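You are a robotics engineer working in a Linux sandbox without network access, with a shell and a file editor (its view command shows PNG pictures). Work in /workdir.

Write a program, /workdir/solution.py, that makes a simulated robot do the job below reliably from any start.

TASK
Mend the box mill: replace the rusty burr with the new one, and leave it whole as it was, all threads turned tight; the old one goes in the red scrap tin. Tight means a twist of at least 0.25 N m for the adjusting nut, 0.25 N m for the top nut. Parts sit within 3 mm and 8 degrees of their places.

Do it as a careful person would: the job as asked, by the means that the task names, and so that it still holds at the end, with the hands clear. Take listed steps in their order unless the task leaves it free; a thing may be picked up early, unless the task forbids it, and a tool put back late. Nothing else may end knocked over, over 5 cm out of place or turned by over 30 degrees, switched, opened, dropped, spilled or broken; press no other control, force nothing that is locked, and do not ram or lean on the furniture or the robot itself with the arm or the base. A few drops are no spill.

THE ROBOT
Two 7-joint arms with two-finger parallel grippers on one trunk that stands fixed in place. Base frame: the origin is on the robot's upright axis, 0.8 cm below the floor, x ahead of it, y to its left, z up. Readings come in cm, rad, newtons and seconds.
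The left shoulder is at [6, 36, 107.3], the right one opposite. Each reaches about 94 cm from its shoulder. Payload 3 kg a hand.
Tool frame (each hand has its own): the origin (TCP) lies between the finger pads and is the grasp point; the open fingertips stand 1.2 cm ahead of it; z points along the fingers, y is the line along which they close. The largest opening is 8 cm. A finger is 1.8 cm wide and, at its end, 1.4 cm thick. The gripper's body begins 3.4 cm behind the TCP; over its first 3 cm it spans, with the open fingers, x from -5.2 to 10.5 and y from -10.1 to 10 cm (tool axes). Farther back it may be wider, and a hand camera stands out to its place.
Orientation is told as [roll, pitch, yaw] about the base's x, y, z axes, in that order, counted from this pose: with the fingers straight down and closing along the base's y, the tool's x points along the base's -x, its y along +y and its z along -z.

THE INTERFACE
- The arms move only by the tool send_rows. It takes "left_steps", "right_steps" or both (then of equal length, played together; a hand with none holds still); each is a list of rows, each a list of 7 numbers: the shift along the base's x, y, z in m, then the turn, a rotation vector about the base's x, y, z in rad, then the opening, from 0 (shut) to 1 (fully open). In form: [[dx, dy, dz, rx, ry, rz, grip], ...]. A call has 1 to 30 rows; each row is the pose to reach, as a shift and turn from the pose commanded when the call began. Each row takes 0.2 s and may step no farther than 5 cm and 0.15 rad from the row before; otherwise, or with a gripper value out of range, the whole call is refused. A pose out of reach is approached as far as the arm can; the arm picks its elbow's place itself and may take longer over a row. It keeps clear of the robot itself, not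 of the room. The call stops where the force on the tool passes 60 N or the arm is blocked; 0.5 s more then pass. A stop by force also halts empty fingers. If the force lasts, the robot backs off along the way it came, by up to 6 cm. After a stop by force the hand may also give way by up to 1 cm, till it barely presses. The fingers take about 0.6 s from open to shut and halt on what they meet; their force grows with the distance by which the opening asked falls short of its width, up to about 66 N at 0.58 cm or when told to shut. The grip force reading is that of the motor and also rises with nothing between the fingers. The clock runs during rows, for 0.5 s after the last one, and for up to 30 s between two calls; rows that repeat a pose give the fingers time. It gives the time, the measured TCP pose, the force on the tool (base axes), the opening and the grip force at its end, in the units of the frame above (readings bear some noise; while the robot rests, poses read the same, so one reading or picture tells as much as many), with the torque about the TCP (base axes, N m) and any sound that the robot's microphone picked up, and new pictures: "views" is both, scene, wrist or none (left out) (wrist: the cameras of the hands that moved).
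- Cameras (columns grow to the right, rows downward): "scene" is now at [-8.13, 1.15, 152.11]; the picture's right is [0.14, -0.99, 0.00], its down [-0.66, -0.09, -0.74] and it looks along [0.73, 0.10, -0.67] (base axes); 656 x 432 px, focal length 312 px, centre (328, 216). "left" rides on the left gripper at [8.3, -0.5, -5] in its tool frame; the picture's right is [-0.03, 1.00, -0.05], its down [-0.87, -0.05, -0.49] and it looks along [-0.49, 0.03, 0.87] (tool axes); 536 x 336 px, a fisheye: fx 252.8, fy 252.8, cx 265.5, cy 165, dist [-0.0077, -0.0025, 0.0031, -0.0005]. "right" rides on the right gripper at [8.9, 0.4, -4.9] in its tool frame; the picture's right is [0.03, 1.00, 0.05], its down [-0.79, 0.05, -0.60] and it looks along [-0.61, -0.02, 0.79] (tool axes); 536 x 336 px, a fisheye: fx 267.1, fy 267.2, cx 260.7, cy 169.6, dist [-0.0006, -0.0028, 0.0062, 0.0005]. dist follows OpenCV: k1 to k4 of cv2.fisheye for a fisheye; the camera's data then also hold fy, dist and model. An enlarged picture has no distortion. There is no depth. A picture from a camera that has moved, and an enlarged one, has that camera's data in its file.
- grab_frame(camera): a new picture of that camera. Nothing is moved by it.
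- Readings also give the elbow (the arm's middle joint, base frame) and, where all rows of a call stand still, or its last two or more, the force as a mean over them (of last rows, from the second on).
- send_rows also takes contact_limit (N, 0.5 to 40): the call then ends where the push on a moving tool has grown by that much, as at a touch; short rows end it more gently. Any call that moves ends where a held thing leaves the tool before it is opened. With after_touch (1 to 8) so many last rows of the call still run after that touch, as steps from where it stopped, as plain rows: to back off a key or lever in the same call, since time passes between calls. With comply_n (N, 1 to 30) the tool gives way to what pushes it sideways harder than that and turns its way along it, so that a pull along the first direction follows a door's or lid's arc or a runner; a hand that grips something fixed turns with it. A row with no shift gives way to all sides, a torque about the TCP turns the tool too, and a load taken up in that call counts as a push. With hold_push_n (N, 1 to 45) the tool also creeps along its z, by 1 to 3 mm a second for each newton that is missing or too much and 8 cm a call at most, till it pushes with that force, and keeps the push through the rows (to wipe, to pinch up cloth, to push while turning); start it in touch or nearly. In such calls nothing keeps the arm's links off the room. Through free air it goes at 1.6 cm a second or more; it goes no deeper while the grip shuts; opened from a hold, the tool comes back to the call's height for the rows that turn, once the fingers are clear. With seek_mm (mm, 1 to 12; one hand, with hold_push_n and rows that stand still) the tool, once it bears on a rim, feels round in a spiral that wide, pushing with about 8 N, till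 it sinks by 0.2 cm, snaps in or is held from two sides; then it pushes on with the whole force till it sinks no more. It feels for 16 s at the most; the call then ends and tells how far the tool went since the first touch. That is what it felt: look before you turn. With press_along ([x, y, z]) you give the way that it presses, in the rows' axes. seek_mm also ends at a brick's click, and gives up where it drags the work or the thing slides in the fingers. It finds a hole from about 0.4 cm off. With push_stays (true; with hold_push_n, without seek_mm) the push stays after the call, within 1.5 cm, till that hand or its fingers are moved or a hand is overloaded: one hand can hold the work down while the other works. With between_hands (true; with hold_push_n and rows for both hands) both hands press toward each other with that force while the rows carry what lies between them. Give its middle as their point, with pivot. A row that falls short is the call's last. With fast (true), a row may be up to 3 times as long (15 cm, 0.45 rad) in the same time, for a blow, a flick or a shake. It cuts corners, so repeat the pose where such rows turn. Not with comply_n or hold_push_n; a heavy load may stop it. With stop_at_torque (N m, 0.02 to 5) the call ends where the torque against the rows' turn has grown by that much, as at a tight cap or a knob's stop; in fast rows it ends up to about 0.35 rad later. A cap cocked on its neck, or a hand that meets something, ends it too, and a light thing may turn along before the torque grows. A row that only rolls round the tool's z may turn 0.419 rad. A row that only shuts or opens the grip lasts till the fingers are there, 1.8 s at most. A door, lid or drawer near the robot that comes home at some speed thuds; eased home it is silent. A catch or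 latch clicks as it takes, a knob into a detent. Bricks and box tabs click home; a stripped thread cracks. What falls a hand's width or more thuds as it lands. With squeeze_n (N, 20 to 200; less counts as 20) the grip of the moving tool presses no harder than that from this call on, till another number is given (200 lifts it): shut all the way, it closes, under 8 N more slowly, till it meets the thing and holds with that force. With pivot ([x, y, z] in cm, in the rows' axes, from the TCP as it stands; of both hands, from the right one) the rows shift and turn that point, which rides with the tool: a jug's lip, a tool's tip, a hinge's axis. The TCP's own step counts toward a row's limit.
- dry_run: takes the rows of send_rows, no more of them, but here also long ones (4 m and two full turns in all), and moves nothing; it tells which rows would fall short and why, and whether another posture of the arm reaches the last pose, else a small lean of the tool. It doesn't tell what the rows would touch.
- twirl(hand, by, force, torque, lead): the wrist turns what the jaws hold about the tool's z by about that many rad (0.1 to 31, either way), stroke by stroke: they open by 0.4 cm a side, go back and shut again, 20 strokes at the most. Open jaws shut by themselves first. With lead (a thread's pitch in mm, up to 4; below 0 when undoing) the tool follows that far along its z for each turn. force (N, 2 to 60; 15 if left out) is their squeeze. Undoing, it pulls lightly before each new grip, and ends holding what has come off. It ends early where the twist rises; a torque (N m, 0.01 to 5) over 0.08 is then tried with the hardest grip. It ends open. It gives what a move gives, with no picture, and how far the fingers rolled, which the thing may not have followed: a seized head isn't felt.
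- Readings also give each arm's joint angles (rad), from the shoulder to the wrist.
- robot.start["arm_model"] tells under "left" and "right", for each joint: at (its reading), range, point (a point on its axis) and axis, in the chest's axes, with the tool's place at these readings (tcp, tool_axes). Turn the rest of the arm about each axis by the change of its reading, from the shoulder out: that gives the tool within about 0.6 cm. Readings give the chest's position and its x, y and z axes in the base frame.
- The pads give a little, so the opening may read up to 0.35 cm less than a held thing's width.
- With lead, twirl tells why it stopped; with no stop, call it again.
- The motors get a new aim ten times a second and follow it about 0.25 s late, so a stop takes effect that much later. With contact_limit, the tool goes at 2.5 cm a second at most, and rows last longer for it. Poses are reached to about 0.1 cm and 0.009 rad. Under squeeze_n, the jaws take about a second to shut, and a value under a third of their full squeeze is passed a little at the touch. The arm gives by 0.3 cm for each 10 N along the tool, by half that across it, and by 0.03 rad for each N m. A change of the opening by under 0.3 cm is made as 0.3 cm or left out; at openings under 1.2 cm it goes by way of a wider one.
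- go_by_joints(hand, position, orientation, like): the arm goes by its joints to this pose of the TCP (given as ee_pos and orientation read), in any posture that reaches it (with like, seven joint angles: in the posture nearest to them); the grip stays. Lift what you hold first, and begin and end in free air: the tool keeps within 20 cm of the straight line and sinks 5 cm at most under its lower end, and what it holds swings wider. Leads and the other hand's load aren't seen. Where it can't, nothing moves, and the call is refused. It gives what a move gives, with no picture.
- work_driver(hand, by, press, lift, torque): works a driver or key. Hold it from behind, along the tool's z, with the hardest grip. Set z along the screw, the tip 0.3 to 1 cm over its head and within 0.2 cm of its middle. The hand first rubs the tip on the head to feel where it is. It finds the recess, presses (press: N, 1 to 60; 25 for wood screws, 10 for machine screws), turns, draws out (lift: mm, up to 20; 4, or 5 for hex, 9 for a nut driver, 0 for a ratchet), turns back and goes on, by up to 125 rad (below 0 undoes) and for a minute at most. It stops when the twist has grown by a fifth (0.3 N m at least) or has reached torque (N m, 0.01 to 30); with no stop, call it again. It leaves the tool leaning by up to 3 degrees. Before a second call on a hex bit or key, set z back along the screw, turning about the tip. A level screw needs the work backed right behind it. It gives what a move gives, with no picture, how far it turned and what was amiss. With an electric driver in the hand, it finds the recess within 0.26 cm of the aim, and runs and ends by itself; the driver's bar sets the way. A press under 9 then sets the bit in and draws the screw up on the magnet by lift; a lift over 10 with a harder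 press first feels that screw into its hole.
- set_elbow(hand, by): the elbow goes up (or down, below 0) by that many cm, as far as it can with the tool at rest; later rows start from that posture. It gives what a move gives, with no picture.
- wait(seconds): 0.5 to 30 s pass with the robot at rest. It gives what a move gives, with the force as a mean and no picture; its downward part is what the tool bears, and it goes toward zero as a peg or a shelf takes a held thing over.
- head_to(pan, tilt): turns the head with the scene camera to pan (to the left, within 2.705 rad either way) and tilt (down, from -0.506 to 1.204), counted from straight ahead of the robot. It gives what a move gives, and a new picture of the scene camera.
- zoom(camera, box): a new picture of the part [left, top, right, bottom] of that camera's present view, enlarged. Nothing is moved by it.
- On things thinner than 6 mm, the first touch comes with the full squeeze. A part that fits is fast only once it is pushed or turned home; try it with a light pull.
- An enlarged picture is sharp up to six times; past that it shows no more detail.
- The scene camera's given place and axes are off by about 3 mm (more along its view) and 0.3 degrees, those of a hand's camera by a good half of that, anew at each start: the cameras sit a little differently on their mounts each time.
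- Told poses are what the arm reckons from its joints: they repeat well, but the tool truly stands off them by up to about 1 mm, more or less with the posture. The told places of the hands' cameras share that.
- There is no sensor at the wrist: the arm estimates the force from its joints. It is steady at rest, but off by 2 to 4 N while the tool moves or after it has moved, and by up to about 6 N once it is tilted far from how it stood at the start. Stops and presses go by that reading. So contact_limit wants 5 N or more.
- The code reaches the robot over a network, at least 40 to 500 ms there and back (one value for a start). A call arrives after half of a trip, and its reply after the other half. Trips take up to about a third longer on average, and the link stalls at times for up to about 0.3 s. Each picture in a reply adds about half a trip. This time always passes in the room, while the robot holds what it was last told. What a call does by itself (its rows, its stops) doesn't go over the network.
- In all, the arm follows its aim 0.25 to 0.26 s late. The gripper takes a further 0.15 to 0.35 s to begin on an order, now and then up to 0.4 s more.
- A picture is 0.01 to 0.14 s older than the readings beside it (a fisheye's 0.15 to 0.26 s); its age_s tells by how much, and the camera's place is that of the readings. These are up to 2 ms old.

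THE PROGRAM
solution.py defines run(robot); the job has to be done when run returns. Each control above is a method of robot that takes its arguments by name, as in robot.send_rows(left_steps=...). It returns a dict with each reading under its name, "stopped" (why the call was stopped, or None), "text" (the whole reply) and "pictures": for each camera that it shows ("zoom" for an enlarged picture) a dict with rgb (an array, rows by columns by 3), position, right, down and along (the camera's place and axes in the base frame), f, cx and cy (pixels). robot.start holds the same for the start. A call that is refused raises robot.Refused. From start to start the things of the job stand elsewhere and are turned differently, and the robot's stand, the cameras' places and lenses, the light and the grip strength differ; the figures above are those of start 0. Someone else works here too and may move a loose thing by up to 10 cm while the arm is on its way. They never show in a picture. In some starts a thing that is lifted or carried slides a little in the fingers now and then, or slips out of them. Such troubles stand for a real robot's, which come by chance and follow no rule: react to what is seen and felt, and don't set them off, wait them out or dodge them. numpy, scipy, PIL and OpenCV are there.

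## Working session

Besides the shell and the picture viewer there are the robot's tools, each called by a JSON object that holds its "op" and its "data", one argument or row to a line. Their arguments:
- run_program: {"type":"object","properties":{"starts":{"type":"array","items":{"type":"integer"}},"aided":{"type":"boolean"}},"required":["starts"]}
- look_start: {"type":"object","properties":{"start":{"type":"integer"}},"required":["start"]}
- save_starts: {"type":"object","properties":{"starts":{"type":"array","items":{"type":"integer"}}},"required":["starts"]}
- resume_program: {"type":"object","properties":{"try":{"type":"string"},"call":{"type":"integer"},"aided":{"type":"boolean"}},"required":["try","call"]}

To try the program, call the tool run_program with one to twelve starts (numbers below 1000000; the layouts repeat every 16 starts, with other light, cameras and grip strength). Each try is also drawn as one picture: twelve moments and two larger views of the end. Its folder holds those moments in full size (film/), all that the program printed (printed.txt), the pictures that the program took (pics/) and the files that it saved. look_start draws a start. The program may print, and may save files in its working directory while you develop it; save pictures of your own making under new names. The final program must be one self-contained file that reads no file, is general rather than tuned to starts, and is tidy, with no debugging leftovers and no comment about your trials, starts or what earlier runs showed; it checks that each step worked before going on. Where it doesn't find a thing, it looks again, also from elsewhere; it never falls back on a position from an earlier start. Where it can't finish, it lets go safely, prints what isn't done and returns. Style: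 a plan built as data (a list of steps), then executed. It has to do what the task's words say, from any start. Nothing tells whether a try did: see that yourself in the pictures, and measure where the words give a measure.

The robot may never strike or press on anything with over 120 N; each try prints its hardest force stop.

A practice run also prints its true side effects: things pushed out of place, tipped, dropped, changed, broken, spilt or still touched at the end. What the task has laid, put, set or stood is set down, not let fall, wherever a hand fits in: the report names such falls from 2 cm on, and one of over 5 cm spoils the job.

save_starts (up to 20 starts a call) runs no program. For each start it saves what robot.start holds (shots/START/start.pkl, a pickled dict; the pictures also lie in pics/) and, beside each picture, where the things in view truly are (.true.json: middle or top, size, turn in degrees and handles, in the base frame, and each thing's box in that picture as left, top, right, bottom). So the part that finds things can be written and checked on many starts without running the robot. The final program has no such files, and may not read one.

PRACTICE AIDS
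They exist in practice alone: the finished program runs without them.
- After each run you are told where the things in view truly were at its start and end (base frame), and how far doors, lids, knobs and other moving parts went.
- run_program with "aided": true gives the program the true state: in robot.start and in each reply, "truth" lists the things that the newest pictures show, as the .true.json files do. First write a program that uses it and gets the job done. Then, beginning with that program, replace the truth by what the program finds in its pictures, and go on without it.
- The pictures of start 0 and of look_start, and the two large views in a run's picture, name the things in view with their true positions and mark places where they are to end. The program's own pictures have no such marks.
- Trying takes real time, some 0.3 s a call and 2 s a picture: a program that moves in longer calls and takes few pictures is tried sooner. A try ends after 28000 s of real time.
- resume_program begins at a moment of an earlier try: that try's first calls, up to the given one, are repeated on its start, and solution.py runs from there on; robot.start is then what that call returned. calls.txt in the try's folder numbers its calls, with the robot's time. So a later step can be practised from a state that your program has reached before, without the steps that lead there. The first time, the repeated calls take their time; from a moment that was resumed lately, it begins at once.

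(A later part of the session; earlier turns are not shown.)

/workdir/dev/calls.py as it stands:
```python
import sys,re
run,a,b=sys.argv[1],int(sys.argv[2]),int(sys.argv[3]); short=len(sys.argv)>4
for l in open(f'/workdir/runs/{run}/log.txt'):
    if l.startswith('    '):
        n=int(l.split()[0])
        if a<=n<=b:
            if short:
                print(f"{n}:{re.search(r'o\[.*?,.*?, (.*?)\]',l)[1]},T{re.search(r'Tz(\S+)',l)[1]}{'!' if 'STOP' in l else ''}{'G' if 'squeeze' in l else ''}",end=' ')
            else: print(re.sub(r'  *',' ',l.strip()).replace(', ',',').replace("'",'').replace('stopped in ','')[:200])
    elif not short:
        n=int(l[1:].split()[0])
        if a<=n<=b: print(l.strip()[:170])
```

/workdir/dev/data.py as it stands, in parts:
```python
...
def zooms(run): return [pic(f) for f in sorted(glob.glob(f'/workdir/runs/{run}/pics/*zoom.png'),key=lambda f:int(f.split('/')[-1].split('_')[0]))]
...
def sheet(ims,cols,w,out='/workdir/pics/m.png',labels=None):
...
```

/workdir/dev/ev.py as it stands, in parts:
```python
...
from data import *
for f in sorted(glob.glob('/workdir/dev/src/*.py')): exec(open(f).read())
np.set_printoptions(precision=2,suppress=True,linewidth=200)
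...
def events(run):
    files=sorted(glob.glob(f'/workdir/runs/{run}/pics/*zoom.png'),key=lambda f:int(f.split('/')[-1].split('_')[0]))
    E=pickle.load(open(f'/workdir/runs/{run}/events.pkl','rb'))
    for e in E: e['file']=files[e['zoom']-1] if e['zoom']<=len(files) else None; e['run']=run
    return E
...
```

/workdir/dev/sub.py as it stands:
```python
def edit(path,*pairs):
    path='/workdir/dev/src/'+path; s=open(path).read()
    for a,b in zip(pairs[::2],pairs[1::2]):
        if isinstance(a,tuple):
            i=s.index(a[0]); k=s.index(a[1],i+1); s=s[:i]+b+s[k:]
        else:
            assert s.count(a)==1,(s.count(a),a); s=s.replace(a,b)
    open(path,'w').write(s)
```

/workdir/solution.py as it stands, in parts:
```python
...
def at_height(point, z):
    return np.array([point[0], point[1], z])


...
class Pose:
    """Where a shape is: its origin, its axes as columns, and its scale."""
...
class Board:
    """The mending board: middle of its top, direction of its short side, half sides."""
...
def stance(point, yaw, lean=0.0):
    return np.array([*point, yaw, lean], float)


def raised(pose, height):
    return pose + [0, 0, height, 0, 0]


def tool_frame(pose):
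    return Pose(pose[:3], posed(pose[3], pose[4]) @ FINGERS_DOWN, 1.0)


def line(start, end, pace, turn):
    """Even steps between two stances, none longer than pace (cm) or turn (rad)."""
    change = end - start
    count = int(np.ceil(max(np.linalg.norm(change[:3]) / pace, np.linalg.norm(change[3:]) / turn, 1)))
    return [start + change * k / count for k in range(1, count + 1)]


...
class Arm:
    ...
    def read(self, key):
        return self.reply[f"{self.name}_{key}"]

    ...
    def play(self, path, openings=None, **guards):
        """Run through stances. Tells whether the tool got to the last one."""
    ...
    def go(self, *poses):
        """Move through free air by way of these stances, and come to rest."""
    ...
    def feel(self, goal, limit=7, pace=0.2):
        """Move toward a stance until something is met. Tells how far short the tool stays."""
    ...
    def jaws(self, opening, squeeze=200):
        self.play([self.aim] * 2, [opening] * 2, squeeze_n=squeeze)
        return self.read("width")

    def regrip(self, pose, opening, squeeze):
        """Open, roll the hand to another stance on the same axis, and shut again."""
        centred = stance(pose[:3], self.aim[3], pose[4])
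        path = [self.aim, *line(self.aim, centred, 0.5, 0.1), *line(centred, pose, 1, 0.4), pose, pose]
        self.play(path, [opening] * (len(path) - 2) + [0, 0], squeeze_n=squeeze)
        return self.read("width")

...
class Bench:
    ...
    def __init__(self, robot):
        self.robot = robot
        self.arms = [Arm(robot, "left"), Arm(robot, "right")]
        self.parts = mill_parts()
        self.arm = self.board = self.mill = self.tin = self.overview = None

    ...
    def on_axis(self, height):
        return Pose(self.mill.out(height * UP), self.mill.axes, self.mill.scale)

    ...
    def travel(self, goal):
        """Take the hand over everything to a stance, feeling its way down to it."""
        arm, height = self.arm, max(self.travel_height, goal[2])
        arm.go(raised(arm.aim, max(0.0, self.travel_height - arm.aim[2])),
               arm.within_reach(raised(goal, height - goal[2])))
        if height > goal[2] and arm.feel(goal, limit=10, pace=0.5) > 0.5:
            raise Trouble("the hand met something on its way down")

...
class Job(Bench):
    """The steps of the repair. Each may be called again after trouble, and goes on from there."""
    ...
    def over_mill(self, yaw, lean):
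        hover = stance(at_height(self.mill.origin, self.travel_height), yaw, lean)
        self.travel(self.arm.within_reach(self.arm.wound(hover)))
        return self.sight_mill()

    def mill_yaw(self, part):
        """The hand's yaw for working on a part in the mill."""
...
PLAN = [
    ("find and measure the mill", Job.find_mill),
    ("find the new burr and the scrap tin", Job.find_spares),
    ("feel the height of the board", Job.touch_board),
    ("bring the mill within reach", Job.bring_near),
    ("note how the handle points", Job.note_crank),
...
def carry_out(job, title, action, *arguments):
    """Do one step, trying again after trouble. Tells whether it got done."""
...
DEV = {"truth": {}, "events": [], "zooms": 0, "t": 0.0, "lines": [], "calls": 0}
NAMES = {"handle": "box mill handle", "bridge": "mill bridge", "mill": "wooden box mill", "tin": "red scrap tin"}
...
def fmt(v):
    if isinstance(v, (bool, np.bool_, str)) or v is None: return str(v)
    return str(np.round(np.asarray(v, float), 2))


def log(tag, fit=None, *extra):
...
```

```bash
cd /workdir && python3 dev/calls.py 016_start10 115 162; python3 - <<'E'
import pickle
E=pickle.load(open('/workdir/runs/016_start10/events.pkl','rb'))
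for e in E[-14:]:
    t=e['truth']['mill bridge']; print(e['call'],e['tag'][:30],t['centre'],t['yaw'],t['tilt'])
E
```

```text
115 t335.2 n9 p[57.59,22.83,98.28] d[ 0. -0.02 -0.08] o[0.0,0.002,-1.49] F[1.6,2.4,1.0] Tz-0.06 w1.56 q7 -1.702 e[ 13 18 134] {}
116 t341.9 n30 p[57.63,22.85,83.5] d[0.04 0. 0. ] o[0.0,0.002,-1.489] F[1.4,0.2,1.4] Tz-0.14 w1.56 q7 -1.871 e[ 19 15 128] {contact_limit: 10}
117 t343.7 n5 p[57.63,22.89,81.03] d[0.04 0.04 0.01] o[0.0,0.002,-1.489] F[0.3,1.4,0.7] Tz-0.08 w1.56 q7 -1.902 e[ 20 14 127] {contact_limit: 10}
118 t347.1 n14 p[57.72,22.83,78.98] d[ 0.13 -0.02 0.76] o[0.0,0.003,-1.489] F[1.1,1.6,2.1] Tz-0.02 w1.56 q7 -1.925 e[ 21 13 126] {contact_limit: 7} STOP row 13 (left hand): the force on the tool chang
119 t348.4 n4 p[57.61,22.84,78.96] d[ 0.02 -0.01 0.74] o[0.0,0.003,-1.489] F[1.0,1.1,3.0] Tz-0.09 w1.56 q7 -1.925 e[ 21 13 126] {contact_limit: 7} STOP row 3 (left hand): the force on the tool changed
[119 t348 z22] set down bridge true [57.4, 25.8, 78.0] [77.6, 78.5] tilt 0 | -0.06
120 t349.9 n2 p[57.61,22.84,78.96] d[ 0.02 -0.01 0. ] o[0.0,0.003,-1.489] F[1.4,0.8,2.9] Tz-0.08 w3.76 q7 -1.925 e[ 21 13 126] {squeeze_n: 200}
121 t351.3 n3 p[57.59,22.85,84.93] d[ 0. 0. -0.03] o[0.0,0.003,-1.489] F[0.9,1.4,2.6] Tz-0.2 w3.76 q7 -1.852 e[ 18 15 129] {}
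[121 t351 z22] == put the rusty burr in the scrap tin |
122 t355.6 n18 p[58.34,44.1,98.33] d[ 0.04 -0.02 -0.03] o[0.003,0.677,-2.843] F[0.5,3.4,3.1] Tz-0.19 w7.99 q7 -2.937 e[ 14 33 139] {}
[123 t356 z23] mill sup 0.78 yaw -56.8 tilt 0.0 err [0.05 0.03 0.03] true yaw -57.0 tilt 0 | 0.83
[123 t356 z23] on mill rusty burr sup 0.00 yaw -56.8 tilt 0.0 err [ 0.01 -0.04 -0.06] true yaw -57.0 tilt 0 |
124 t358.3 n2 p[58.33,44.15,98.34] d[ 0.02 -0.01 -0.02] o[0.003,0.677,-2.842] F[0.8,3.0,2.8] Tz-0.16 w2.81 q7 -2.936 e[ 14 33 139] {}
125 t364.1 n25 p[58.28,44.18,88.73] d[-0.03 0.02 -0.01] o[0.003,0.677,-2.842] F[1.1,0.2,2.5] Tz0.15 w2.81 q7 -2.621 e[ 24 31 134] {contact_limit: 7}
126 t365.6 n2 p[58.28,44.18,88.73] d[-0.03 0.02 -0.01] o[0.003,0.677,-2.842] F[1.1,0.4,2.8] Tz0.14 w1.49 q7 -2.621 e[ 24 31 134] {squeeze_n: 200}
127 t370.9 n23 p[58.31,44.13,97.58] d[ 0. -0.03 0. ] o[0.003,0.677,-2.842] F[2.4,1.8,1.3] Tz0.02 w1.46 q7 -2.894 e[ 15 33 139] {contact_limit: 8}
[128 t371 z24] stands | 0.84
[129 t371 z25] in hand rusty burr sup 0.85 yaw -163.0 tilt 0.1 err [-0.07 -0.06 -0.1 ] true yaw -52.0 tilt 0 | [-0.06 -0.04 -0.06] 0.0 stayed 0.59 [-0.  0. -0.]
130 t375.4 n14 p[59.44,10.95,98.37] d[-0.01 -0.03 0.01] o[-0.002,0.679,2.864] F[1.8,1.2,0.8] Tz-0.01 w1.46 q7 -2.721 e[ 15 27 137] {}
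132 t377.8 n5 p[67.18,8.73,98.39] d[-0.01 0.02 0.03] o[0.005,0.674,2.87] F[3.2,2.1,2.1] Tz-0.02 w1.46 q7 -2.817 e[ 21 26 135] {}
133 t384.5 n30 p[67.21,8.77,83.82] d[0.02 0.06 0.02] o[0.005,0.674,2.87] F[2.6,2.2,0.3] Tz-0.07 w1.46 q7 -2.452 e[ 27 21 127] {contact_limit: 10}
134 t385.4 n1 p[67.24,8.74,83.36] d[0.05 0.03 0.04] o[0.005,0.674,2.87] F[3.1,1.4,1.1] Tz-0.01 w1.46 q7 -2.45 e[ 27 21 126] {contact_limit: 10}
135 t388.9 n14 p[67.24,8.68,81.27] d[ 0.05 -0.03 0.75] o[0.005,0.674,2.87] F[2.6,0.7,2.6] Tz0.12 w1.46 q7 -2.429 e[ 28 20 125] {contact_limit: 7} STOP row 13 (left hand): the force on the tool changed
136 t390.4 n4 p[67.26,8.71,81.26] d[0.07 0. 0.74] o[0.002,0.677,2.868] F[2.7,1.1,2.8] Tz0.01 w1.46 q7 -2.424 e[ 28 19 125] {contact_limit: 7} STOP heard: thud row 4 (left hand): the force on the tool 
[136 t390 z26] set down rusty burr true [67.3, 8.8, 79.6] [78.0, 81.3] tilt 0 | -0.05
137 t391.9 n2 p[67.27,8.71,81.26] d[0.08 0. 0. ] o[0.002,0.677,2.868] F[2.6,1.0,2.6] Tz0.01 w3.66 q7 -2.424 e[ 28 19 125] {squeeze_n: 200}
138 t393.2 n3 p[67.18,8.7,87.23] d[-0.01 -0.01 -0.03] o[0.002,0.677,2.868] F[0.9,1.1,2.5] Tz-0.16 w3.66 q7 -2.409 e[ 26 22 129] {}
139 t395.6 n8 p[59.48,10.96,98.36] d[0.04 0. 0. ] o[0.004,0.677,2.868] F[2.9,2.0,2.8] Tz-0.1 w3.66 q7 -2.557 e[ 16 28 137] {}
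[140 t396 z27] tin true [67.1, 8.8, 78.4] [77.6, 79.2] tilt 0 | [67.11  8.77 77.61] [67.21  8.76 77.95]
[140 t396 z27] == put in the new burr |
[140 t396 z27] grasp new burr true [61.3, 32.7, 79.3] [77.6, 80.9] tilt 0 | 0.96 4.91 0.68 True
141 t401.0 n18 p[61.35,32.64,98.28] d[ 0.02 -0.03 -0.08] o[-0.004,0.679,-1.375] F[0.8,1.2,4.6] Tz-0.09 w7.96 q7 -1.403 e[ 18 13 127] {}
142 t406.1 n22 p[61.34,32.69,87.8] d[ 0.01 0.02 -0.05] o[-0.004,0.679,-1.377] F[0.7,1.0,3.7] Tz0.03 w7.96 q7 -1.365 e[ 21 11 123] {contact_limit: 10}
[143 t406 z28] on board new burr sup 0.81 yaw 0.0 tilt 0.0 err [-0.   -0.   -0.06] true yaw 135.0 tilt 0 | 0.49
144 t409.0 n8 p[61.33,32.73,83.92] d[ 0.03 0.03 -0.01] o[-0.002,0.679,-1.377] F[1.4,0.5,6.2] Tz0.09 w3.74 q7 -1.347 e[ 22 11 121] {contact_limit: 7}
145 t411.8 n10 p[61.32,32.7,80.93] d[ 0.02 0. -0. ] o[-0.004,0.679,-1.377] F[0.1,2.3,3.8] Tz-0.11 w3.74 q7 -1.333 e[ 23 11 119] {contact_limit: 7}
146 t413.5 n2 p[61.33,32.71,80.95] d[0.03 0.01 0.02] o[-0.002,0.679,-1.377] F[0.2,2.3,3.8] Tz-0.11 w1.51 q7 -1.333 e[ 23 11 119] {squeeze_n: 200}
147 t414.7 n2 p[61.34,32.71,83.99] d[0.04 0.01 0.06] o[-0.002,0.679,-1.377] F[0.7,2.4,1.6] Tz-0.09 w1.51 q7 -1.346 e[ 22 11 121] {}
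148 t416.2 n17 p[61.34,32.63,95.8] d[ 3.03 -11.53 -2.56] o[-0.002,0.676,-1.377] F[0.7,1.8,4.0] Tz-0.12 w0.0 q7 -1.391 e[ 19 13 126] {} STOP heard: thud row 5 (left hand): the held thing left the tool;
[148 t416 z28] TROUBLE the part slipped out of the fingers / put in the new burr true [61.6, 32.7, 79.3] [77.6, 80.9] tilt 0 |
149 t418.1 n6 p[61.33,32.64,98.37] d[-0.01 0.01 0.01] o[-0.002,0.676,-1.377] F[0.0,0.9,3.8] Tz-0.09 w0.0 q7 -1.4 e[ 18 13 127] {contact_limit: 12}
[149 t418 z28] == put in the new burr |
150 t421.9 n15 p[53.38,32.0,105.35] d[ 0.02 0.03 -0.01] o[-0.003,0.682,-3.063] F[1.7,1.5,3.1] Tz-0.04 w0.0 q7 -2.85 e[ 2 32 139] {}
152 t426.4 n9 p[39.85,24.59,99.6] d[2.99 1.62 1.24] o[-0.005,0.679,2.967] F[2.4,2.2,1.7] Tz-0.08 w0.0 q7 -1.864 e[ -4 48 136] {}
153 t427.3 n3 p[39.87,24.62,99.61] d[3.01 1.65 1.25] o[-0.005,0.679,2.967] F[2.3,2.1,1.8] Tz-0.06 w0.0 q7 -1.866 e[ -4 48 136] {}
154 t428.3 n3 p[39.87,24.62,99.61] d[3.01 1.65 1.25] o[-0.005,0.679,2.967] F[2.3,2.1,1.7] Tz-0.06 w0.0 q7 -1.866 e[ -4 48 136] {}
[154 t428 z29] TROUBLE the left arm did not get where it was sent / put in the new burr true [61.6, 32.7, 79.3] [77.6, 80.9] tilt 0 |
155 t429.9 n2 p[39.86,24.63,99.6] d[-0.01 0.01 -0.01] o[0.006,0.684,2.974] F[2.4,1.6,1.6] Tz-0.03 w1.5 q7 -1.85 e[ -3 48 136] {squeeze_n: 200}
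156 t430.9 n1 p[39.86,24.62,99.61] d[-0.01 0. 0. ] o[0.006,0.684,2.974] F[2.3,1.6,1.6] Tz-0.03 w1.5 q7 -1.85 e[ -3 48 136] {contact_limit: 12}
[156 t431 z29] == put in the new burr |
157 t433.2 n8 p[53.36,32.05,105.39] d[-0. 0.08 0.03] o[0.007,0.678,-3.056] F[2.5,1.9,3.1] Tz-0.04 w1.5 q7 -2.042 e[ 3 45 139] {}
159 t436.0 n10 p[39.21,23.14,99.61] d[2.85 1.86 1.25] o[0.005,0.686,2.928] F[2.8,3.1,3.4] Tz-0.14 w1.5 q7 -1.85 e[ -3 48 136] {}
160 t436.9 n3 p[39.25,23.15,99.58] d[2.89 1.87 1.22] o[0.005,0.684,2.928] F[2.8,3.1,3.4] Tz-0.14 w1.5 q7 -1.854 e[ -3 48 136] {}
161 t437.9 n3 p[39.24,23.15,99.59] d[2.88 1.87 1.23] o[0.005,0.684,2.928] F[2.7,3.2,3.2] Tz-0.14 w1.5 q7 -1.854 e[ -3 48 136] {}
[161 t438 z30] TROUBLE the left arm did not get where it was sent / put in the new burr true [61.6, 32.7, 79.3] [77.6, 80.9] tilt 0 |
162 t438.8 n1 p[39.26,23.16,99.58] d[ 0.02 0.01 -0.01] o[-0.003,0.679,2.93] F[2.2,2.5,3.2] Tz-0.06 w1.5 q7 -1.861 e[ -3 48 136] {contact_limit: 12}
123 mill [57.4, 25.8, 78.0] -85.0 0
123 on mill rusty burr [57.4, 25.8, 78.0] -85.0 0
128 stands [57.4, 25.8, 78.0] -85.0 0
129 in hand rusty burr [57.4, 25.8, 78.0] -85.0 0
136 set down rusty burr [33.1, 17.3, 1.0] -13.0 4
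140 tin [33.1, 17.3, 0.9] -12.0 0
140 == put in the new burr [33.1, 17.3, 0.9] -12.0 0
140 grasp new burr [33.1, 17.3, 0.9] -12.0 0
143 on board new burr [33.1, 17.3, 0.9] -12.0 0
148 TROUBLE the part slipped out o [33.1, 17.3, 0.9] -12.0 0
149 == put in the new burr [33.1, 17.3, 0.9] -12.0 0
154 TROUBLE the left arm did not g [33.1, 17.3, 0.9] -12.0 0
156 == put in the new burr [33.1, 17.3, 0.9] -12.0 0
161 TROUBLE the left arm did not g [33.1, 17.3, 0.9] -12.0 0
```

```bash
cd /workdir && python3 - <<'E'
import sys; sys.path.insert(0,'dev')
from data import *
z=zooms('016_start10')
ims=[z[k]['rgb'] for k in (25,26,27,28,29)]+[cv2.imread('runs/016_start10/film/11_439s.png')[:,:,::-1]]
sheet(ims,3,400)
E
```

```text
(no output)
```

View /workdir/pics/m.png

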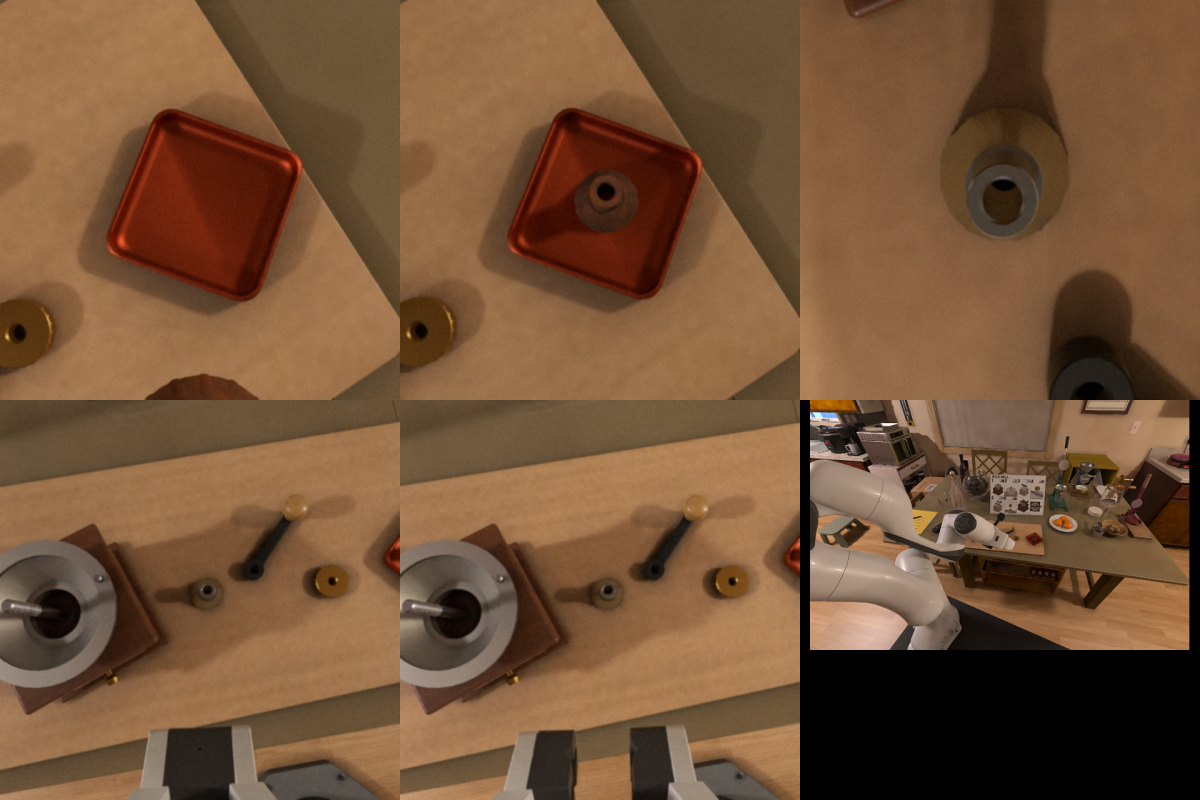

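```bash
cd /workdir && sed -n '128,138p' runs/016_start10/calls.txt | cut -c1-200; python3 - <<'E'
import pickle,numpy as np
for s in (1,3,4,6,8,11,13):
    E=pickle.load(open(f'/workdir/runs/016_start{s}/events.pkl','rb'))
    print('--',s, 'first',[ (E[2]['truth'][n]['yaw']) for n in ('wooden box mill','adjusting nut','top nut')])
    prev=None
    for e in E:
        if e['tag'].startswith('run on'): prev=e
        if e['tag'].startswith('twists'):
            n=e['tag'][7:]; f=lambda e,n:e['truth'][n]['yaw']
            print(prev['call'],e['call'],n[:3],'nut',f(prev,n),f(e,n),'mill',f(prev,'wooden box mill'),f(e,'wooden box mill'),'handle',f(prev,'box mill handle'),f(e,'box mill handle'),'gripF',e['reply'][e['arm']+'_gripper_force'],'Fz',e['reply'][e['arm']+'_wrist_force'][2], 'z',e['truth'][n]['foot_top_z'], round(e['reply'][e['arm']+'_ee_pos'][2]-e['truth'][n]['foot_top_z'][0],2))
E
```

```text
128 371.2 s zoom
129 371.6 s zoom
130 375.4 s send_rows
131 375.7 s zoom
132 377.8 s send_rows
133 384.5 s send_rows
134 385.4 s send_rows
135 388.9 s send_rows
136 390.4 s send_rows
137 391.9 s send_rows
138 393.2 s send_rows
-- 1 first [-102.0, -102.0, 132.0]
221 227 adj nut -149.0 -153.0 mill -103.0 -103.0 handle 76.0 76.0 gripF 56.9 Fz 4.6 z [90.3, 91.3] 1.73
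301 309 top nut -158.0 -165.0 mill -103.0 -103.0 handle -103.0 -103.0 gripF 57.5 Fz 4.9 z [92.6, 94.7] 1.72
311 316 top nut -178.0 178.0 mill -103.0 -103.0 handle -104.0 -104.0 gripF 56.8 Fz 5.4 z [92.6, 94.7] 1.79
-- 3 first [-125.0, -125.0, -77.0]
259 270 adj nut 57.0 50.0 mill -125.0 -125.0 handle 65.0 65.0 gripF 34.6 Fz 3.9 z [88.9, 89.9] 1.58
357 373 top nut 66.0 62.0 mill -125.0 -125.0 handle -124.0 -125.0 gripF 34.0 Fz 3.6 z [91.1, 93.3] 1.64
375 391 top nut 52.0 47.0 mill -125.0 -125.0 handle -126.0 -128.0 gripF 34.1 Fz 1.3 z [91.1, 93.3] 1.6
393 409 top nut 44.0 39.0 mill -127.0 -128.0 handle -130.0 -133.0 gripF 34.2 Fz 3.6 z [91.1, 93.3] 1.6
420 426 top nut 39.0 38.0 mill -128.0 -128.0 handle -133.0 -134.0 gripF 34.4 Fz 2.8 z [91.1, 93.3] 1.63
-- 4 first [-84.0, -84.0, -84.0]
261 269 adj nut 34.0 25.0 mill -80.0 -80.0 handle -39.0 -39.0 gripF 43.2 Fz 4.6 z [87.9, 88.8] 1.33
280 291 adj nut 85.0 73.0 mill -82.0 -83.0 handle -39.0 -39.0 gripF 42.7 Fz 3.3 z [87.6, 88.5] 1.55
377 386 top nut -170.0 180.0 mill -84.0 -84.0 handle -84.0 -84.0 gripF 42.5 Fz 5.3 z [89.6, 91.5] 1.58
388 401 top nut 146.0 132.0 mill -108.0 -109.0 handle -109.0 -111.0 gripF 43.0 Fz 7.1 z [89.6, 91.5] 1.65
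-- 6 first [-108.0, -108.0, -108.0]
223 234 adj nut -64.0 -75.0 mill -108.0 -108.0 handle -110.0 -110.0 gripF 47.8 Fz 4.5 z [90.6, 91.6] 1.56
297 305 top nut 24.0 15.0 mill -108.0 -108.0 handle -108.0 -108.0 gripF 48.0 Fz 5.9 z [93.1, 95.2] 1.56
307 315 top nut -34.0 -42.0 mill -108.0 -108.0 handle -108.0 -108.0 gripF 47.8 Fz 3.8 z [93.0, 95.2] 1.59
321 337 top nut 168.0 149.0 mill -108.0 -108.0 handle -108.0 -109.0 gripF 47.9 Fz 5.8 z [92.8, 95.0] 1.79
349 360 top nut 148.0 137.0 mill -108.0 -108.0 handle -109.0 -110.0 gripF 47.6 Fz 5.4 z [92.8, 95.0] 1.76
-- 8 first [-68.0, -68.0, 28.0]
222 238 adj nut 82.0 81.0 mill -74.0 -74.0 handle -57.0 -57.0 gripF 35.3 Fz 4.7 z [88.5, 89.4] 1.54
249 265 adj nut 81.0 81.0 mill -74.0 -74.0 handle -57.0 -57.0 gripF 34.9 Fz 3.7 z [88.5, 89.4] 1.52
267 283 adj nut 81.0 80.0 mill -74.0 -74.0 handle -57.0 -57.0 gripF 34.8 Fz 4.2 z [88.5, 89.4] 1.55
294 310 adj nut 80.0 80.0 mill -74.0 -75.0 handle -57.0 -57.0 gripF 34.7 Fz 3.1 z [88.5, 89.4] 1.54
-- 11 first [-88.0, -88.0, -88.0]
249 254 adj nut 176.0 173.0 mill -88.0 -88.0 handle 101.0 101.0 gripF 52.6 Fz 3.5 z [90.4, 91.4] 1.56
323 331 top nut 2.0 0.0 mill -88.0 -88.0 handle -89.0 -89.0 gripF 52.8 Fz 5.0 z [92.7, 95.0] 1.72
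333 349 top nut -22.0 -28.0 mill -88.0 -89.0 handle -90.0 -91.0 gripF 53.3 Fz 3.4 z [92.7, 95.0] 1.7
360 366 top nut -30.0 -31.0 mill -93.0 -93.0 handle -95.0 -96.0 gripF 53.1 Fz 4.4 z [92.7, 95.0] 1.68
-- 13 first [-115.0, -115.0, -115.0]
231 244 adj nut -112.0 -127.0 mill -115.0 -115.0 handle -90.0 -90.0 gripF 57.4 Fz 5.4 z [87.9, 88.8] 1.5
315 331 top nut 14.0 -4.0 mill -115.0 -115.0 handle -115.0 -117.0 gripF 57.1 Fz 6.2 z [89.9, 91.9] 1.66
342 358 top nut -5.0 -17.0 mill -118.0 -119.0 handle -119.0 -122.0 gripF 57.0 Fz 4.8 z [89.9, 91.9] 1.67
```

```bash
cd /workdir && for x in "8 219 240" "8 247 285" "3 355 411" "3 418 428" "4 385 403" "11 330 368" "13 313 360"; do set -- $x; echo; echo "-- $1"; python3 dev/calls.py 016_start$1 $2 $3 s | sed -e 's/[0-9]*:[-0-9.]*,T//g'; done; echo; python3 dev/calls.py 016_start8 249 256
```

```text
-- 8
0.08 0.19 0.21G 0.02! 0.08G 0.07 0.34 0.4 0.44 0.38 0.4 0.3 0.3 0.29 0.33 0.33 0.33 0.3 0.31 0.22 0.04G -0.08 
-- 8
0.12 0.02G 0.17! 0.04G 0.02 0.2 0.28 0.46 0.51 0.57 0.51 0.49 0.45 0.33 0.07 0.29 0.21 0.13 0.09 0.1G -0.18! -0.13G -0.06 0.31 0.37 0.31 0.43 0.39 0.4 0.4 0.36 0.47 0.33 0.32 0.22 0.28 0.24 0.01G 0.08 
-- 3
-0.08 -0.08G -0.31! -0.09G -0.1 0.1 0.19 0.18 0.14 0.1 0.16 0.21 0.25 0.08 0.09 0.19 0.0 0.04 0.09 0.13G -0.11! 0.1G 0.1 0.5 0.37 0.33 0.4 0.35 0.34 0.29 0.19 0.31 0.26 0.42 0.3 0.32 0.23 0.04G -0.04! 0.07G 0.1 0.49 0.55 0.53 0.53 0.47 0.5 0.39 0.4 0.37 0.4 0.33 0.26 0.34 0.4 0.08G -0.03 
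-- 3
0.09 -0.16G -0.06! -0.08G -0.1 0.22 0.46 0.54 0.48 0.0G -0.13 
-- 4
-0.06 -0.04 0.07G -0.29! -0.1G -0.09 0.17 -0.02 0.12 0.35 0.34 0.32 0.25 0.24 0.32 0.59 0.59 -0.03G -0.3 
-- 11
0.16 0.04 0.07G 0.15! 0.04G 0.08 0.57 0.55 0.58 0.46 0.3 0.57 0.57 0.47 0.45 0.57 0.58 0.41 0.45 0.43 0.04G 0.03 0.01G 0.01 0.05 0.05 0.16 0.08G -0.22! -0.03G 0.01 0.31 0.56 0.68 0.74 0.18G 0.04 
-- 13
0.02 0.02G -0.04! 0.14G 0.15 0.2 0.26 0.29 0.29 0.35 0.36 0.31 0.38 0.47 0.47 0.51 0.49 0.45 0.49 0.05G 0.01 0.04G 0.02 0.05 0.05 0.08 0.04G -0.3! 0.03G 0.02 0.22 0.25 0.37 0.41 0.48 0.49 0.49 0.53 0.45 0.49 0.47 0.57 0.56 0.63 -0.08G 0.01 
249 t623.2 n30 p[68.56,-3.69,89.95] d[-0. 0. 0.01] o[0.0,-0.002,-2.526] F[0.8,0.0,-0.1] Tz0.17 w3.02 q7 -2.918 e[ 34 -34 124] {stop_at_torque: 0.3} STOP row 2 (right hand): the torque grew by the amou
[249 t623 z42] run on adjusting nut true [68.5, -3.7, 88.9] [88.5, 89.4] tilt 0 | 5.88 0.93
250 t627.1 n11 p[68.57,-3.66,90.05] d[ 0.01 0.03 -0.04] o[0.002,-0.006,1.178] F[2.4,2.4,-0.8] Tz0.04 w2.98 q7 -0.538 e[ 31 -29 126] {squeeze_n: 200}
251 t628.1 n2 p[68.57,-3.66,90.05] d[0.01 0.03 0.26] o[0.003,-0.006,1.178] F[1.0,1.5,4.4] Tz0.02 w2.98 q7 -0.539 e[ 31 -29 126] {}
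252 t629.1 n2 p[68.57,-3.66,90.04] d[0.01 0.03 0.25] o[0.002,-0.003,1.155] F[0.5,1.8,4.5] Tz0.2 w2.98 q7 -0.517 e[ 31 -28 126] {}
253 t630.1 n2 p[68.57,-3.67,90.03] d[0.01 0.02 0.24] o[0.0,-0.007,1.138] F[0.3,1.4,5.0] Tz0.28 w2.98 q7 -0.501 e[ 31 -29 127] {}
254 t631.2 n2 p[68.58,-3.66,90.02] d[0.02 0.03 0.23] o[-0.003,-0.005,1.115] F[1.0,1.0,4.9] Tz0.46 w2.99 q7 -0.476 e[ 31 -28 127] {}
255 t632.2 n2 p[68.58,-3.67,90.02] d[0.02 0.02 0.23] o[-0.002,-0.007,1.093] F[0.8,1.4,4.5] Tz0.51 w2.99 q7 -0.457 e[ 31 -28 127] {}
256 t633.2 n2 p[68.59,-3.66,90.02] d[0.03 0.03 0.23] o[-0.002,-0.004,1.066] F[-0.8,0.5,5.9] Tz0.57 w3.01 q7 -0.431 e[ 31 -28 127] {}
```

```bash
cd /workdir && ls runs; grep -l twirl runs/*/calls.txt; grep -h -i -E 'twirl|rolled|twist' runs/00*/printed.txt runs/01[0-3]*/printed.txt | cut -c1-400 | head -20; cat dev/lib0.py | head -60
```

```text
002_start0
003_start0
004_start0
005_start0
006_start0
007_start0
008_start0
009_start0
010_start0
011_start0
012_start0
013_start0
013_start1
013_start10
013_start11
013_start13
013_start3
013_start4
013_start8
015_start0
016_start1
016_start10
016_start11
016_start13
016_start3
016_start4
016_start6
016_start8
runs/003_start0/calls.txt
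runs/004_start0/calls.txt
runs/005_start0/calls.txt
runs/006_start0/calls.txt
runs/007_start0/calls.txt
runs/008_start0/calls.txt
runs/009_start0/calls.txt
runs/010_start0/calls.txt
runs/011_start0/calls.txt
runs/012_start0/calls.txt
 t 33.9 p [62.94, 16.82, 95.32] o [0.007, -0.002, 1.206] F [0.1, -0.8, 1.7] T [-0.18, 0.23, 0.05] w 3.77 0.2 q7 1.532 | fingers rolled: -3.002 strokes: 2
 t 68.7 p [62.91, 16.87, 95.45] o [0.005, 0.002, 0.923] F [-0.3, -0.7, 0.7] T [-0.11, 0.15, 0.07] w 3.86 0.1 q7 1.251 | fingers rolled: -6.004 strokes: 3
 t 133.0 p [62.97, 16.91, 95.81] o [0.004, 0.004, 1.458] F [0.3, -1.6, 0.7] T [-0.08, 0.06, -0.04] w 3.83 0.1 q7 1.761 | fingers rolled: -13.09 strokes: 5
{'stopped': None, 't': 133.0, 'head pan, tilt': [0.14, 0.737], 'fingers rolled': -13.09, 'strokes': 5, 'pictures': {}}
 t 206.6 p [62.97, 16.9, 96.07] o [-0.011, -0.002, -0.655] F [-0.3, -1.2, 0.1] T [0.0, -0.02, 0.08] w 3.82 0.0 q7 -0.293 | fingers rolled: -10.455 strokes: 6
{'stopped': None, 't': 206.6, 'head pan, tilt': [0.14, 0.737], 'fingers rolled': -10.455, 'strokes': 6, 'pictures': {}}
 t 265.0 p [62.98, 16.88, 96.12] o [-0.001, -0.012, -0.765] F [0.8, -1.0, 2.0] T [-0.14, 0.04, 0.04] w 3.94 0.0 q7 -0.398 | fingers rolled: -3.037 strokes: 7 stopped: it turns too hard, or the strokes slip, at about 1.09 N m
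{'stopped': 'it turns too hard, or the strokes slip, at about 1.09 N m', 't': 265.0, 'head pan, tilt': [0.14, 0.737], 'fingers rolled': -3.037, 'strokes': 7, 'pictures': {}}
import numpy as np, cv2, json
from scipy.spatial.transform import Rotation as Rot
R0=np.diag([-1.,1,-1])
def Rz(a): return Rot.from_rotvec([0,0,a]).as_matrix()
def down(yaw): return Rz(yaw)@R0
def project(cam,P):
    P=np.atleast_2d(P)-np.asarray(cam['position'])
    x,y,z=P@np.asarray(cam['right']),P@np.asarray(cam['down']),P@np.asarray(cam['along'])
    if cam.get('model')=='fisheye':
        r=np.hypot(x,y); th=np.arctan2(r,z); k=cam['dist']
        d=th*(1+k[0]*th**2+k[1]*th**4+k[2]*th**6+k[3]*th**8)/np.maximum(r,1e-9)
        return np.c_[cam['cx']+cam['f']*x*d,cam['cy']+cam['fy']*y*d]
    return np.c_[cam['cx']+cam['f']*x/z,cam['cy']+cam['f']*y/z]
class Bot:
    def __init__(s,robot):
        s.r=robot; s.last=robot.start; s.truth={}; s.note(robot.start); s.grip={h:min(1,robot.start[h+'_width']/8) if robot.start[h+'_gripper_force']<3 else 0 for h in('left','right')}
        s.mount={}
    def note(s,r):
        if 'left_ee_pos' in r: s.last=r
        for t in r.get('truth',[]) or []:
            if 'centre' in t: s.truth[t['name']]=t
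        return r
    def pos(s,h): return np.array(s.last[h+'_ee_pos'])
    def rot(s,h): return Rot.from_euler('xyz',s.last[h+'_orientation']).as_matrix()@R0
    def say(s,h,tag=''):
        r=s.last
        extra=[l for l in r['text'].split('\n') if not l.startswith(('left_','right_','left joints','right joints','chest','head pan','t:'))]
        print(tag,'t',r['t'],'p',r[h+'_ee_pos'],'o',r[h+'_orientation'],'F',r[h+'_wrist_force'],'T',r[h+'_wrist_torque'],'w',r[h+'_width'],r[h+'_gripper_force'],'q7',r[h+'_joint angles'][6],'|',' '.join(extra))
    def rows(s,h,rows,**k):
        return s.note(s.r.send_rows(**{h+'_steps':[[float(v) for v in r] for r in rows]},**k))
    def move(s,h,p=None,R=None,grip=None,step=3.,turn=.14,hold=0,**k):
        if grip is not None: s.grip[h]=grip
        d=np.zeros(3) if p is None else np.asarray(p,float)-s.pos(h)
        w=np.zeros(3) if R is None else Rot.from_matrix(R@s.rot(h).T).as_rotvec()
        n=int(max(1,np.ceil(np.linalg.norm(d)/step),np.ceil(np.linalg.norm(w)/turn)))
        n=min(n,30-hold)
        rows=[[*(d*i/n/100),*(w*i/n),s.grip[h]] for i in range(1,n+1)]
        return s.rows(h,rows+[rows[-1]]*hold,**k)
    def by(s,h,d,**k): return s.move(h,s.pos(h)+np.asarray(d,float),**k)
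    def cam(s,h):
        if h not in s.mount:
            r=s.note(s.r.grab_frame(camera=h)); c=dict(r['pictures'][h]); R=s.rot(h)
            m={k:v for k,v in c.items() if k!='rgb'}
            m['position']=R.T@(np.asarray(c['position'])-s.pos(h))
            for k in('right','down','along'): m[k]=R.T@np.asarray(c[k])
            s.mount[h]=m
        m=dict(s.mount[h]); R=s.rot(h)
        m['position']=s.pos(h)+R@m['position']
        for k in('right','down','along'): m[k]=R@m[k]
        return m
    def zoom(s,h,P,rad):
        if h=='scene':
            if 'scene' not in s.mount: s.mount['scene']=s.note(s.r.grab_frame(camera=h))['pictures'][h]
            c=s.mount['scene']; W,H=656,432
        else: c=s.cam(h); W,H=536,336
        u,v=project(c,P)[0]; a=rad*c['f']/np.linalg.norm(np.asarray(P)-c['position'])
        box=[int(max(0,u-a)),int(max(0,v-a)),int(min(W,u+a)),int(min(H,v+a))]
        return s.note(s.r.zoom(camera=h,box=box))['pictures']['zoom']
    def T(s,*names):
        s.note(s.r.grab_frame(camera='scene'))
```

```bash
cd /workdir && cat > dev/mkresume.py <<'E'
"""usage: mkresume.py EXP.py RUN:CALL ...   -> solution.py that restores the job's state and calls experiment(job, key)"""
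import sys,pickle,base64,glob,zlib,numpy as np,cv2
sys.path.insert(0,'/workdir/dev')
from data import zooms
states={}
for a in sys.argv[2:]:
    run,call=a.split(':')[:2]; call=int(call); base=(a.split(':')+[run])[2]
    E=pickle.load(open(f'/workdir/runs/{run}/events.pkl','rb'))
    e=dict([e for e in E if e['call']==call][-1])
    z=zooms(base)[0]; z['rgb']=cv2.imencode('.jpg',z['rgb'],[1,92])[1].tobytes(); e['overview']=z
    t=[float(l.split()[1]) for l in open(f'/workdir/runs/{run}/calls.txt') if l.split()[0]==str(call)][0]
    e['key']=a; states[t]=e; print(a,t,e['tag'])
blob=base64.b64encode(zlib.compress(pickle.dumps(states))).decode()
src=''.join(open(f).read() for f in sorted(glob.glob('/workdir/dev/src/*.py')))
open('/workdir/solution.py','w').write(src+open(sys.argv[1]).read()+f'''
import base64, zlib
STATES = pickle.loads(zlib.decompress(base64.b64decode("{blob}")))
def steps(job, first, last=None):
    titles = [s[0] for s in PLAN]
    for step in PLAN[titles.index(first):titles.index(last) + 1 if last else None]:
        if not carry_out(job, *step): return False
    return True
def plain_run(robot):
    a, b = robot.grab_frame(camera="left"), robot.grab_frame(camera="right")
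    r = dict(robot.wait(seconds=0.5)); r["pictures"] = {{**a["pictures"], **b["pictures"]}}
    e = STATES[min(STATES, key=lambda t: abs(t + 1.5 - r["t"]))]
    robot.start = r; DEV["calls"] += e["call"]; DEV["truth"] = {{**e["truth"], **DEV["truth"]}}
    j = DEV["job"] = Job(robot); P = lambda p: p and Pose(p[0].copy(), p[1].copy(), p[2])
    j.mill = P(e["mill"]); j.tin = P(e["tin"]); j.board = Board(*e["board"]); j.arm = j.arms[e["arm"] == "right"]; j.crank = 0.0
    j.home = P(e.get("home") or e["mill"])
    j.arm.aim = e["aim"]; j.arm.commanded_axes = tool_frame(e["aim"]).axes; j.arm.camera_error = e["error"]
    for n, (pl, p) in e["parts"].items(): j.parts[n].place = pl; j.parts[n].pose = P(p)
    j.arm.opening = 0 if j.arm.read("gripper_force") > 8 else j.arm.read("width")
    j.overview = dict(e["overview"]); j.overview["rgb"] = cv2.imdecode(np.frombuffer(j.overview["rgb"], np.uint8), 1)
    experiment(j, e["key"])
''')
E
cat > dev/x1.py <<'E'

def experiment(job, key):
    arm, robot = job.arm, job.robot
    T = lambda n: DEV["truth"][NAMES.get(n, n)]
    if "start10" in key:
        def say(): 
            robot.grab_frame(camera="scene"); print(DEV["t"], fmt(arm.measured), T("bridge")["centre"], T("bridge")["yaw"])
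        say()
        arm.go(stance([59.45, 10.98, 98.36], 2.864 - 2 * np.pi, 0.68)); say()
        arm.go(stance([67.19, 8.71, 98.36], 2.87 - 2 * np.pi, 0.674)); say()
        for z in (92, 87, 83.4, 82, 80.5, 80.5):
            arm.feel(stance([67.19, 8.71, z], 2.87 - 2 * np.pi, 0.674), pace=0.5 if z > 83 else 0.2); say()
        robot.wait(seconds=3); say()
        return
    part = job.parts["adjusting nut"]; seat = job.on_axis(part.seat).origin[2]
    yaw = job.mill.yaw; yaw += np.pi * round((job.mill_yaw(part) - yaw) / np.pi)
    arm.opening = 5; job.over_mill(yaw + 0.2, 0.0)
    job.travel(stance(at_height(job.mill.origin, seat + 1.6), yaw + 0.2))
    for depth, step, rows in ((1.57, .025, 2), (1.2, .025, 2), (0.85, .025, 2), (1.57, .08, 1), (0.85, .08, 1)):
        w = arm.regrip(stance(at_height(job.mill.origin, seat + depth), yaw + 0.2), 4.6, 200)
        arm.play(line(arm.aim, raised(arm.aim, -0.33), 0.15, 0.1))
        a = T("adjusting nut")["yaw"], T("mill")["yaw"]; tw = []; fz = []
        for k in range(7 if rows == 2 else 4):
            arm.play(line(arm.aim, arm.aim - [0, 0, 0, step, 0], 1, step / rows + 1e-6)); tw.append(arm.read("wrist_torque")[2]); fz.append(arm.read("wrist_force")[2])
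        rest = [robot.wait(seconds=1.0)[arm.name + "_wrist_torque"][2] for _ in range(3)]
        print(depth, step, "w", w, fmt(tw), "rest", rest, "Fz", fmt(fz), "nut,mill", a, T("adjusting nut")["yaw"], T("mill")["yaw"])
    arm.jaws(5); arm.go(raised(arm.aim, job.travel_height - arm.aim[2]))
    steps(job, "put on the handle", "put on the top nut")
    log("end")
E
python3 dev/mkresume.py dev/x1.py 016_start10:129 016_start8:314
```

```text
016_start10:129 371.6 in hand rusty burr
016_start8:314 710.8 TROUBLE the adjusting nut is not tight / tighten the adjusting nut
```

{"op": "resume_program", "data": {
  "try": "016_start10",
  "call": 129,
  "aided": true
}}

```text
start 10: the program ran to its end; ended at 402 s after 23 calls; force stops 0; side effects: mill burr old is still touched; picture: runs/017_start10/film.png
truly, at the start (base frame, cm): wooden box mill middle [58.0, 44.0, 85.4], turned -57.0 degrees; new burr middle [61.3, 32.7, 79.3], turned 135.0 degrees; mill bridge middle [58.4, 44.2, 89.3], turned -57.0 degrees; box mill handle middle [60.5, 41.0, 92.6], turned -57.0 degrees; adjusting nut middle [58.4, 44.2, 90.3], turned -57.0 degrees; top nut middle [58.4, 44.2, 93.2], turned -41.0 degrees; rusty burr middle [58.4, 44.2, 87.1], turned -57.0 degrees; red scrap tin top [67.1, 8.8, 78.0], turned 143.0 degrees; measure button middle [51.6, 74.2, 79.5], slid to -0.0 (shut 0.0, open 0.3); bottle stopper middle [76.9, 71.9, 108.8], turned 55.0 degrees; wire bail middle [76.9, 71.9, 108.2], turned to 0.0 degrees (shut 0.0, open 115.0); red scrap tin middle [67.1, 8.8, 78.4], turned 53.0 degrees; laser measure middle [53.5, 73.8, 77.9], turned -11.0 degrees; mending board middle [62.6, 34.5, 77.0], turned -76.0 degrees
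truly, at the end (base frame, cm): wooden box mill middle [57.9, 43.9, 85.4], turned -57.0 degrees; new burr middle [61.3, 32.7, 79.3], turned 135.0 degrees; mill bridge middle [57.4, 25.8, 78.0], turned -85.0 degrees; box mill handle middle [67.5, 26.1, 79.6], turned -31.0 degrees; adjusting nut middle [63.6, 19.8, 78.1], turned 28.0 degrees; top nut middle [52.1, 57.1, 78.7], turned 15.0 degrees; rusty burr middle [67.2, 8.7, 79.6], turned -85.0 degrees; red scrap tin top [67.1, 8.8, 78.0], turned 143.0 degrees; red scrap tin middle [67.1, 8.8, 78.4], turned 53.0 degrees; orange half middle [90.2, -3.7, 79.1], turned -5.0 degrees; mending board middle [62.6, 34.5, 77.0], turned -76.0 degrees; orange half middle [89.5, -10.3, 79.1], turned -6.0 degrees; fruit plate middle [91.7, -7.2, 77.5], turned -6.0 degrees; orange half middle [95.6, -7.5, 79.1], turned -6.0 degrees; box mill leaflet middle [99.4, 31.2, 89.7], turned -71.0 degrees; pickling board middle [85.4, 18.7, 44.1], turned -78.0 degrees
truly, parts that move: measure button slides from 0 (shut) to 3 (open) mm: -0 at the start, -0 to -0 on the way, -0 at the end; wire bail turns from 0 (shut) to 115 (open) degrees: 0 at the start, 0 to 0 on the way, 0 at the end
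373.7 [58.3  44.16 97.56 -2.84  0.68] [57.4, 25.8, 78.0] -85.0
377.4 [59.45 11.   98.39 -3.42  0.68] [57.4, 25.8, 78.0] -85.0
379.4 [67.22  8.72 98.36 -3.41  0.68] [57.4, 25.8, 78.0] -85.0
383.1 [67.18  8.71 92.04 -3.41  0.68] [57.4, 25.8, 78.0] -85.0
386.2 [67.17  8.66 87.01 -3.41  0.68] [57.4, 25.8, 78.0] -85.0
388.9 [67.19  8.7  83.39 -3.41  0.68] [57.4, 25.8, 78.0] -85.0
391.7 [67.24  8.75 82.   -3.41  0.68] [57.4, 25.8, 78.0] -85.0
395.7 [67.23  8.74 81.26 -3.41  0.68] [57.4, 25.8, 78.0] -85.0
397.6 [67.22  8.68 81.27 -3.41  0.68] [57.4, 25.8, 78.0] -85.0
401.7 [67.22  8.68 81.27 -3.41  0.68] [57.4, 25.8, 78.0] -85.0
t 402 calls 152 zooms 0 real 74 cpu 0
```

{"op": "resume_program", "data": {
  "try": "016_start8",
  "call": 314,
  "aided": true
}}

```text
start 8: the program ran to its end; ended at 875 s after 103 calls; force stops 0; side effects: none; picture: runs/018_start8/film.png
truly, at the start (base frame, cm): wooden box mill middle [68.0, -3.8, 84.5], turned -68.0 degrees; new burr middle [60.1, -17.1, 78.7], turned 64.0 degrees; mill bridge middle [68.4, -3.6, 88.0], turned -68.0 degrees; box mill handle middle [69.7, -6.9, 91.1], turned -68.0 degrees; adjusting nut middle [68.4, -3.6, 88.9], turned -68.0 degrees; top nut middle [68.4, -3.6, 91.6], turned 28.0 degrees; rusty burr middle [68.4, -3.6, 86.0], turned -68.0 degrees; red scrap tin top [67.3, -29.3, 77.6], turned 106.0 degrees; measure button middle [66.9, 32.4, 79.1], slid to -0.0 (shut 0.0, open 0.3); red scrap tin middle [67.3, -29.3, 78.0], turned 16.0 degrees; laser measure middle [68.7, 31.9, 77.5], turned -14.0 degrees; mending board middle [74.1, -7.7, 76.6], turned -96.0 degrees
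truly, at the end (base frame, cm): wooden box mill middle [68.2, -3.8, 84.5], turned -75.0 degrees; new burr middle [68.6, -3.7, 86.0], turned 77.0 degrees; mill bridge middle [68.6, -3.7, 88.0], turned -76.0 degrees; box mill handle middle [69.5, -7.2, 90.9], turned -75.0 degrees; adjusting nut middle [68.6, -3.7, 88.9], turned 79.0 degrees; top nut middle [68.6, -3.7, 92.2], turned -91.0 degrees; rusty burr middle [67.2, -29.3, 79.1], turned 135.0 degrees; red scrap tin top [67.3, -29.3, 77.6], turned 106.0 degrees; mending board middle [74.2, -7.7, 76.6], turned -96.0 degrees; red scrap tin middle [67.3, -29.3, 78.0], turned 16.0 degrees; box mill leaflet middle [104.0, -18.4, 89.4], turned -91.0 degrees; measure button middle [66.9, 32.4, 79.1], slid to -0.0 (shut 0.0, open 0.3); laser measure middle [68.7, 31.9, 77.5], turned -14.0 degrees; glass water bottle middle [98.5, 25.2, 91.9], turned 19.0 degrees; bottle stopper middle [98.5, 25.2, 107.6], turned 19.0 degrees
truly, parts that move: measure button slides from 0 (shut) to 3 (open) mm: -0 at the start, -0 to -0 on the way, -0 at the end
1.57 0.025 w 3.02 [0.38 0.46 0.48 0.47 0.41 0.44 0.42] rest [0.4, 0.33, 0.35] Fz [7.2 5.7 5.4 5.1 5.9 6.  6. ] nut,mill (80.0, -75.0) 80.0 -75.0
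1.2 0.025 w 3.06 [0.38 0.42 0.4  0.38 0.31 0.36 0.31] rest [0.28, 0.26, 0.23] Fz [4.6 5.1 4.6 4.4 4.7 2.8 2.7] nut,mill (80.0, -75.0) 79.0 -75.0
0.85 0.025 w 3.07 [0.38 0.43 0.36 0.29 0.33 0.29 0.25] rest [0.22, 0.19, 0.18] Fz [5.7 5.4 5.8 6.1 4.  3.9 3.1] nut,mill (79.0, -75.0) 79.0 -75.0
1.57 0.08 w 3.02 [0.25 0.26 0.21 0.1 ] rest [0.06, 0.08, 0.06] Fz [4.2 3.4 4.9 5.4] nut,mill (79.0, -75.0) 79.0 -75.0
0.85 0.08 w 3.06 [0.4  0.1  0.12 0.05] rest [0.01, 0.01, 0.01] Fz [6.2 7.9 7.3 5.9] nut,mill (79.0, -75.0) 79.0 -75.0
t 875 calls 417 zooms 10 real 398 cpu 6
```

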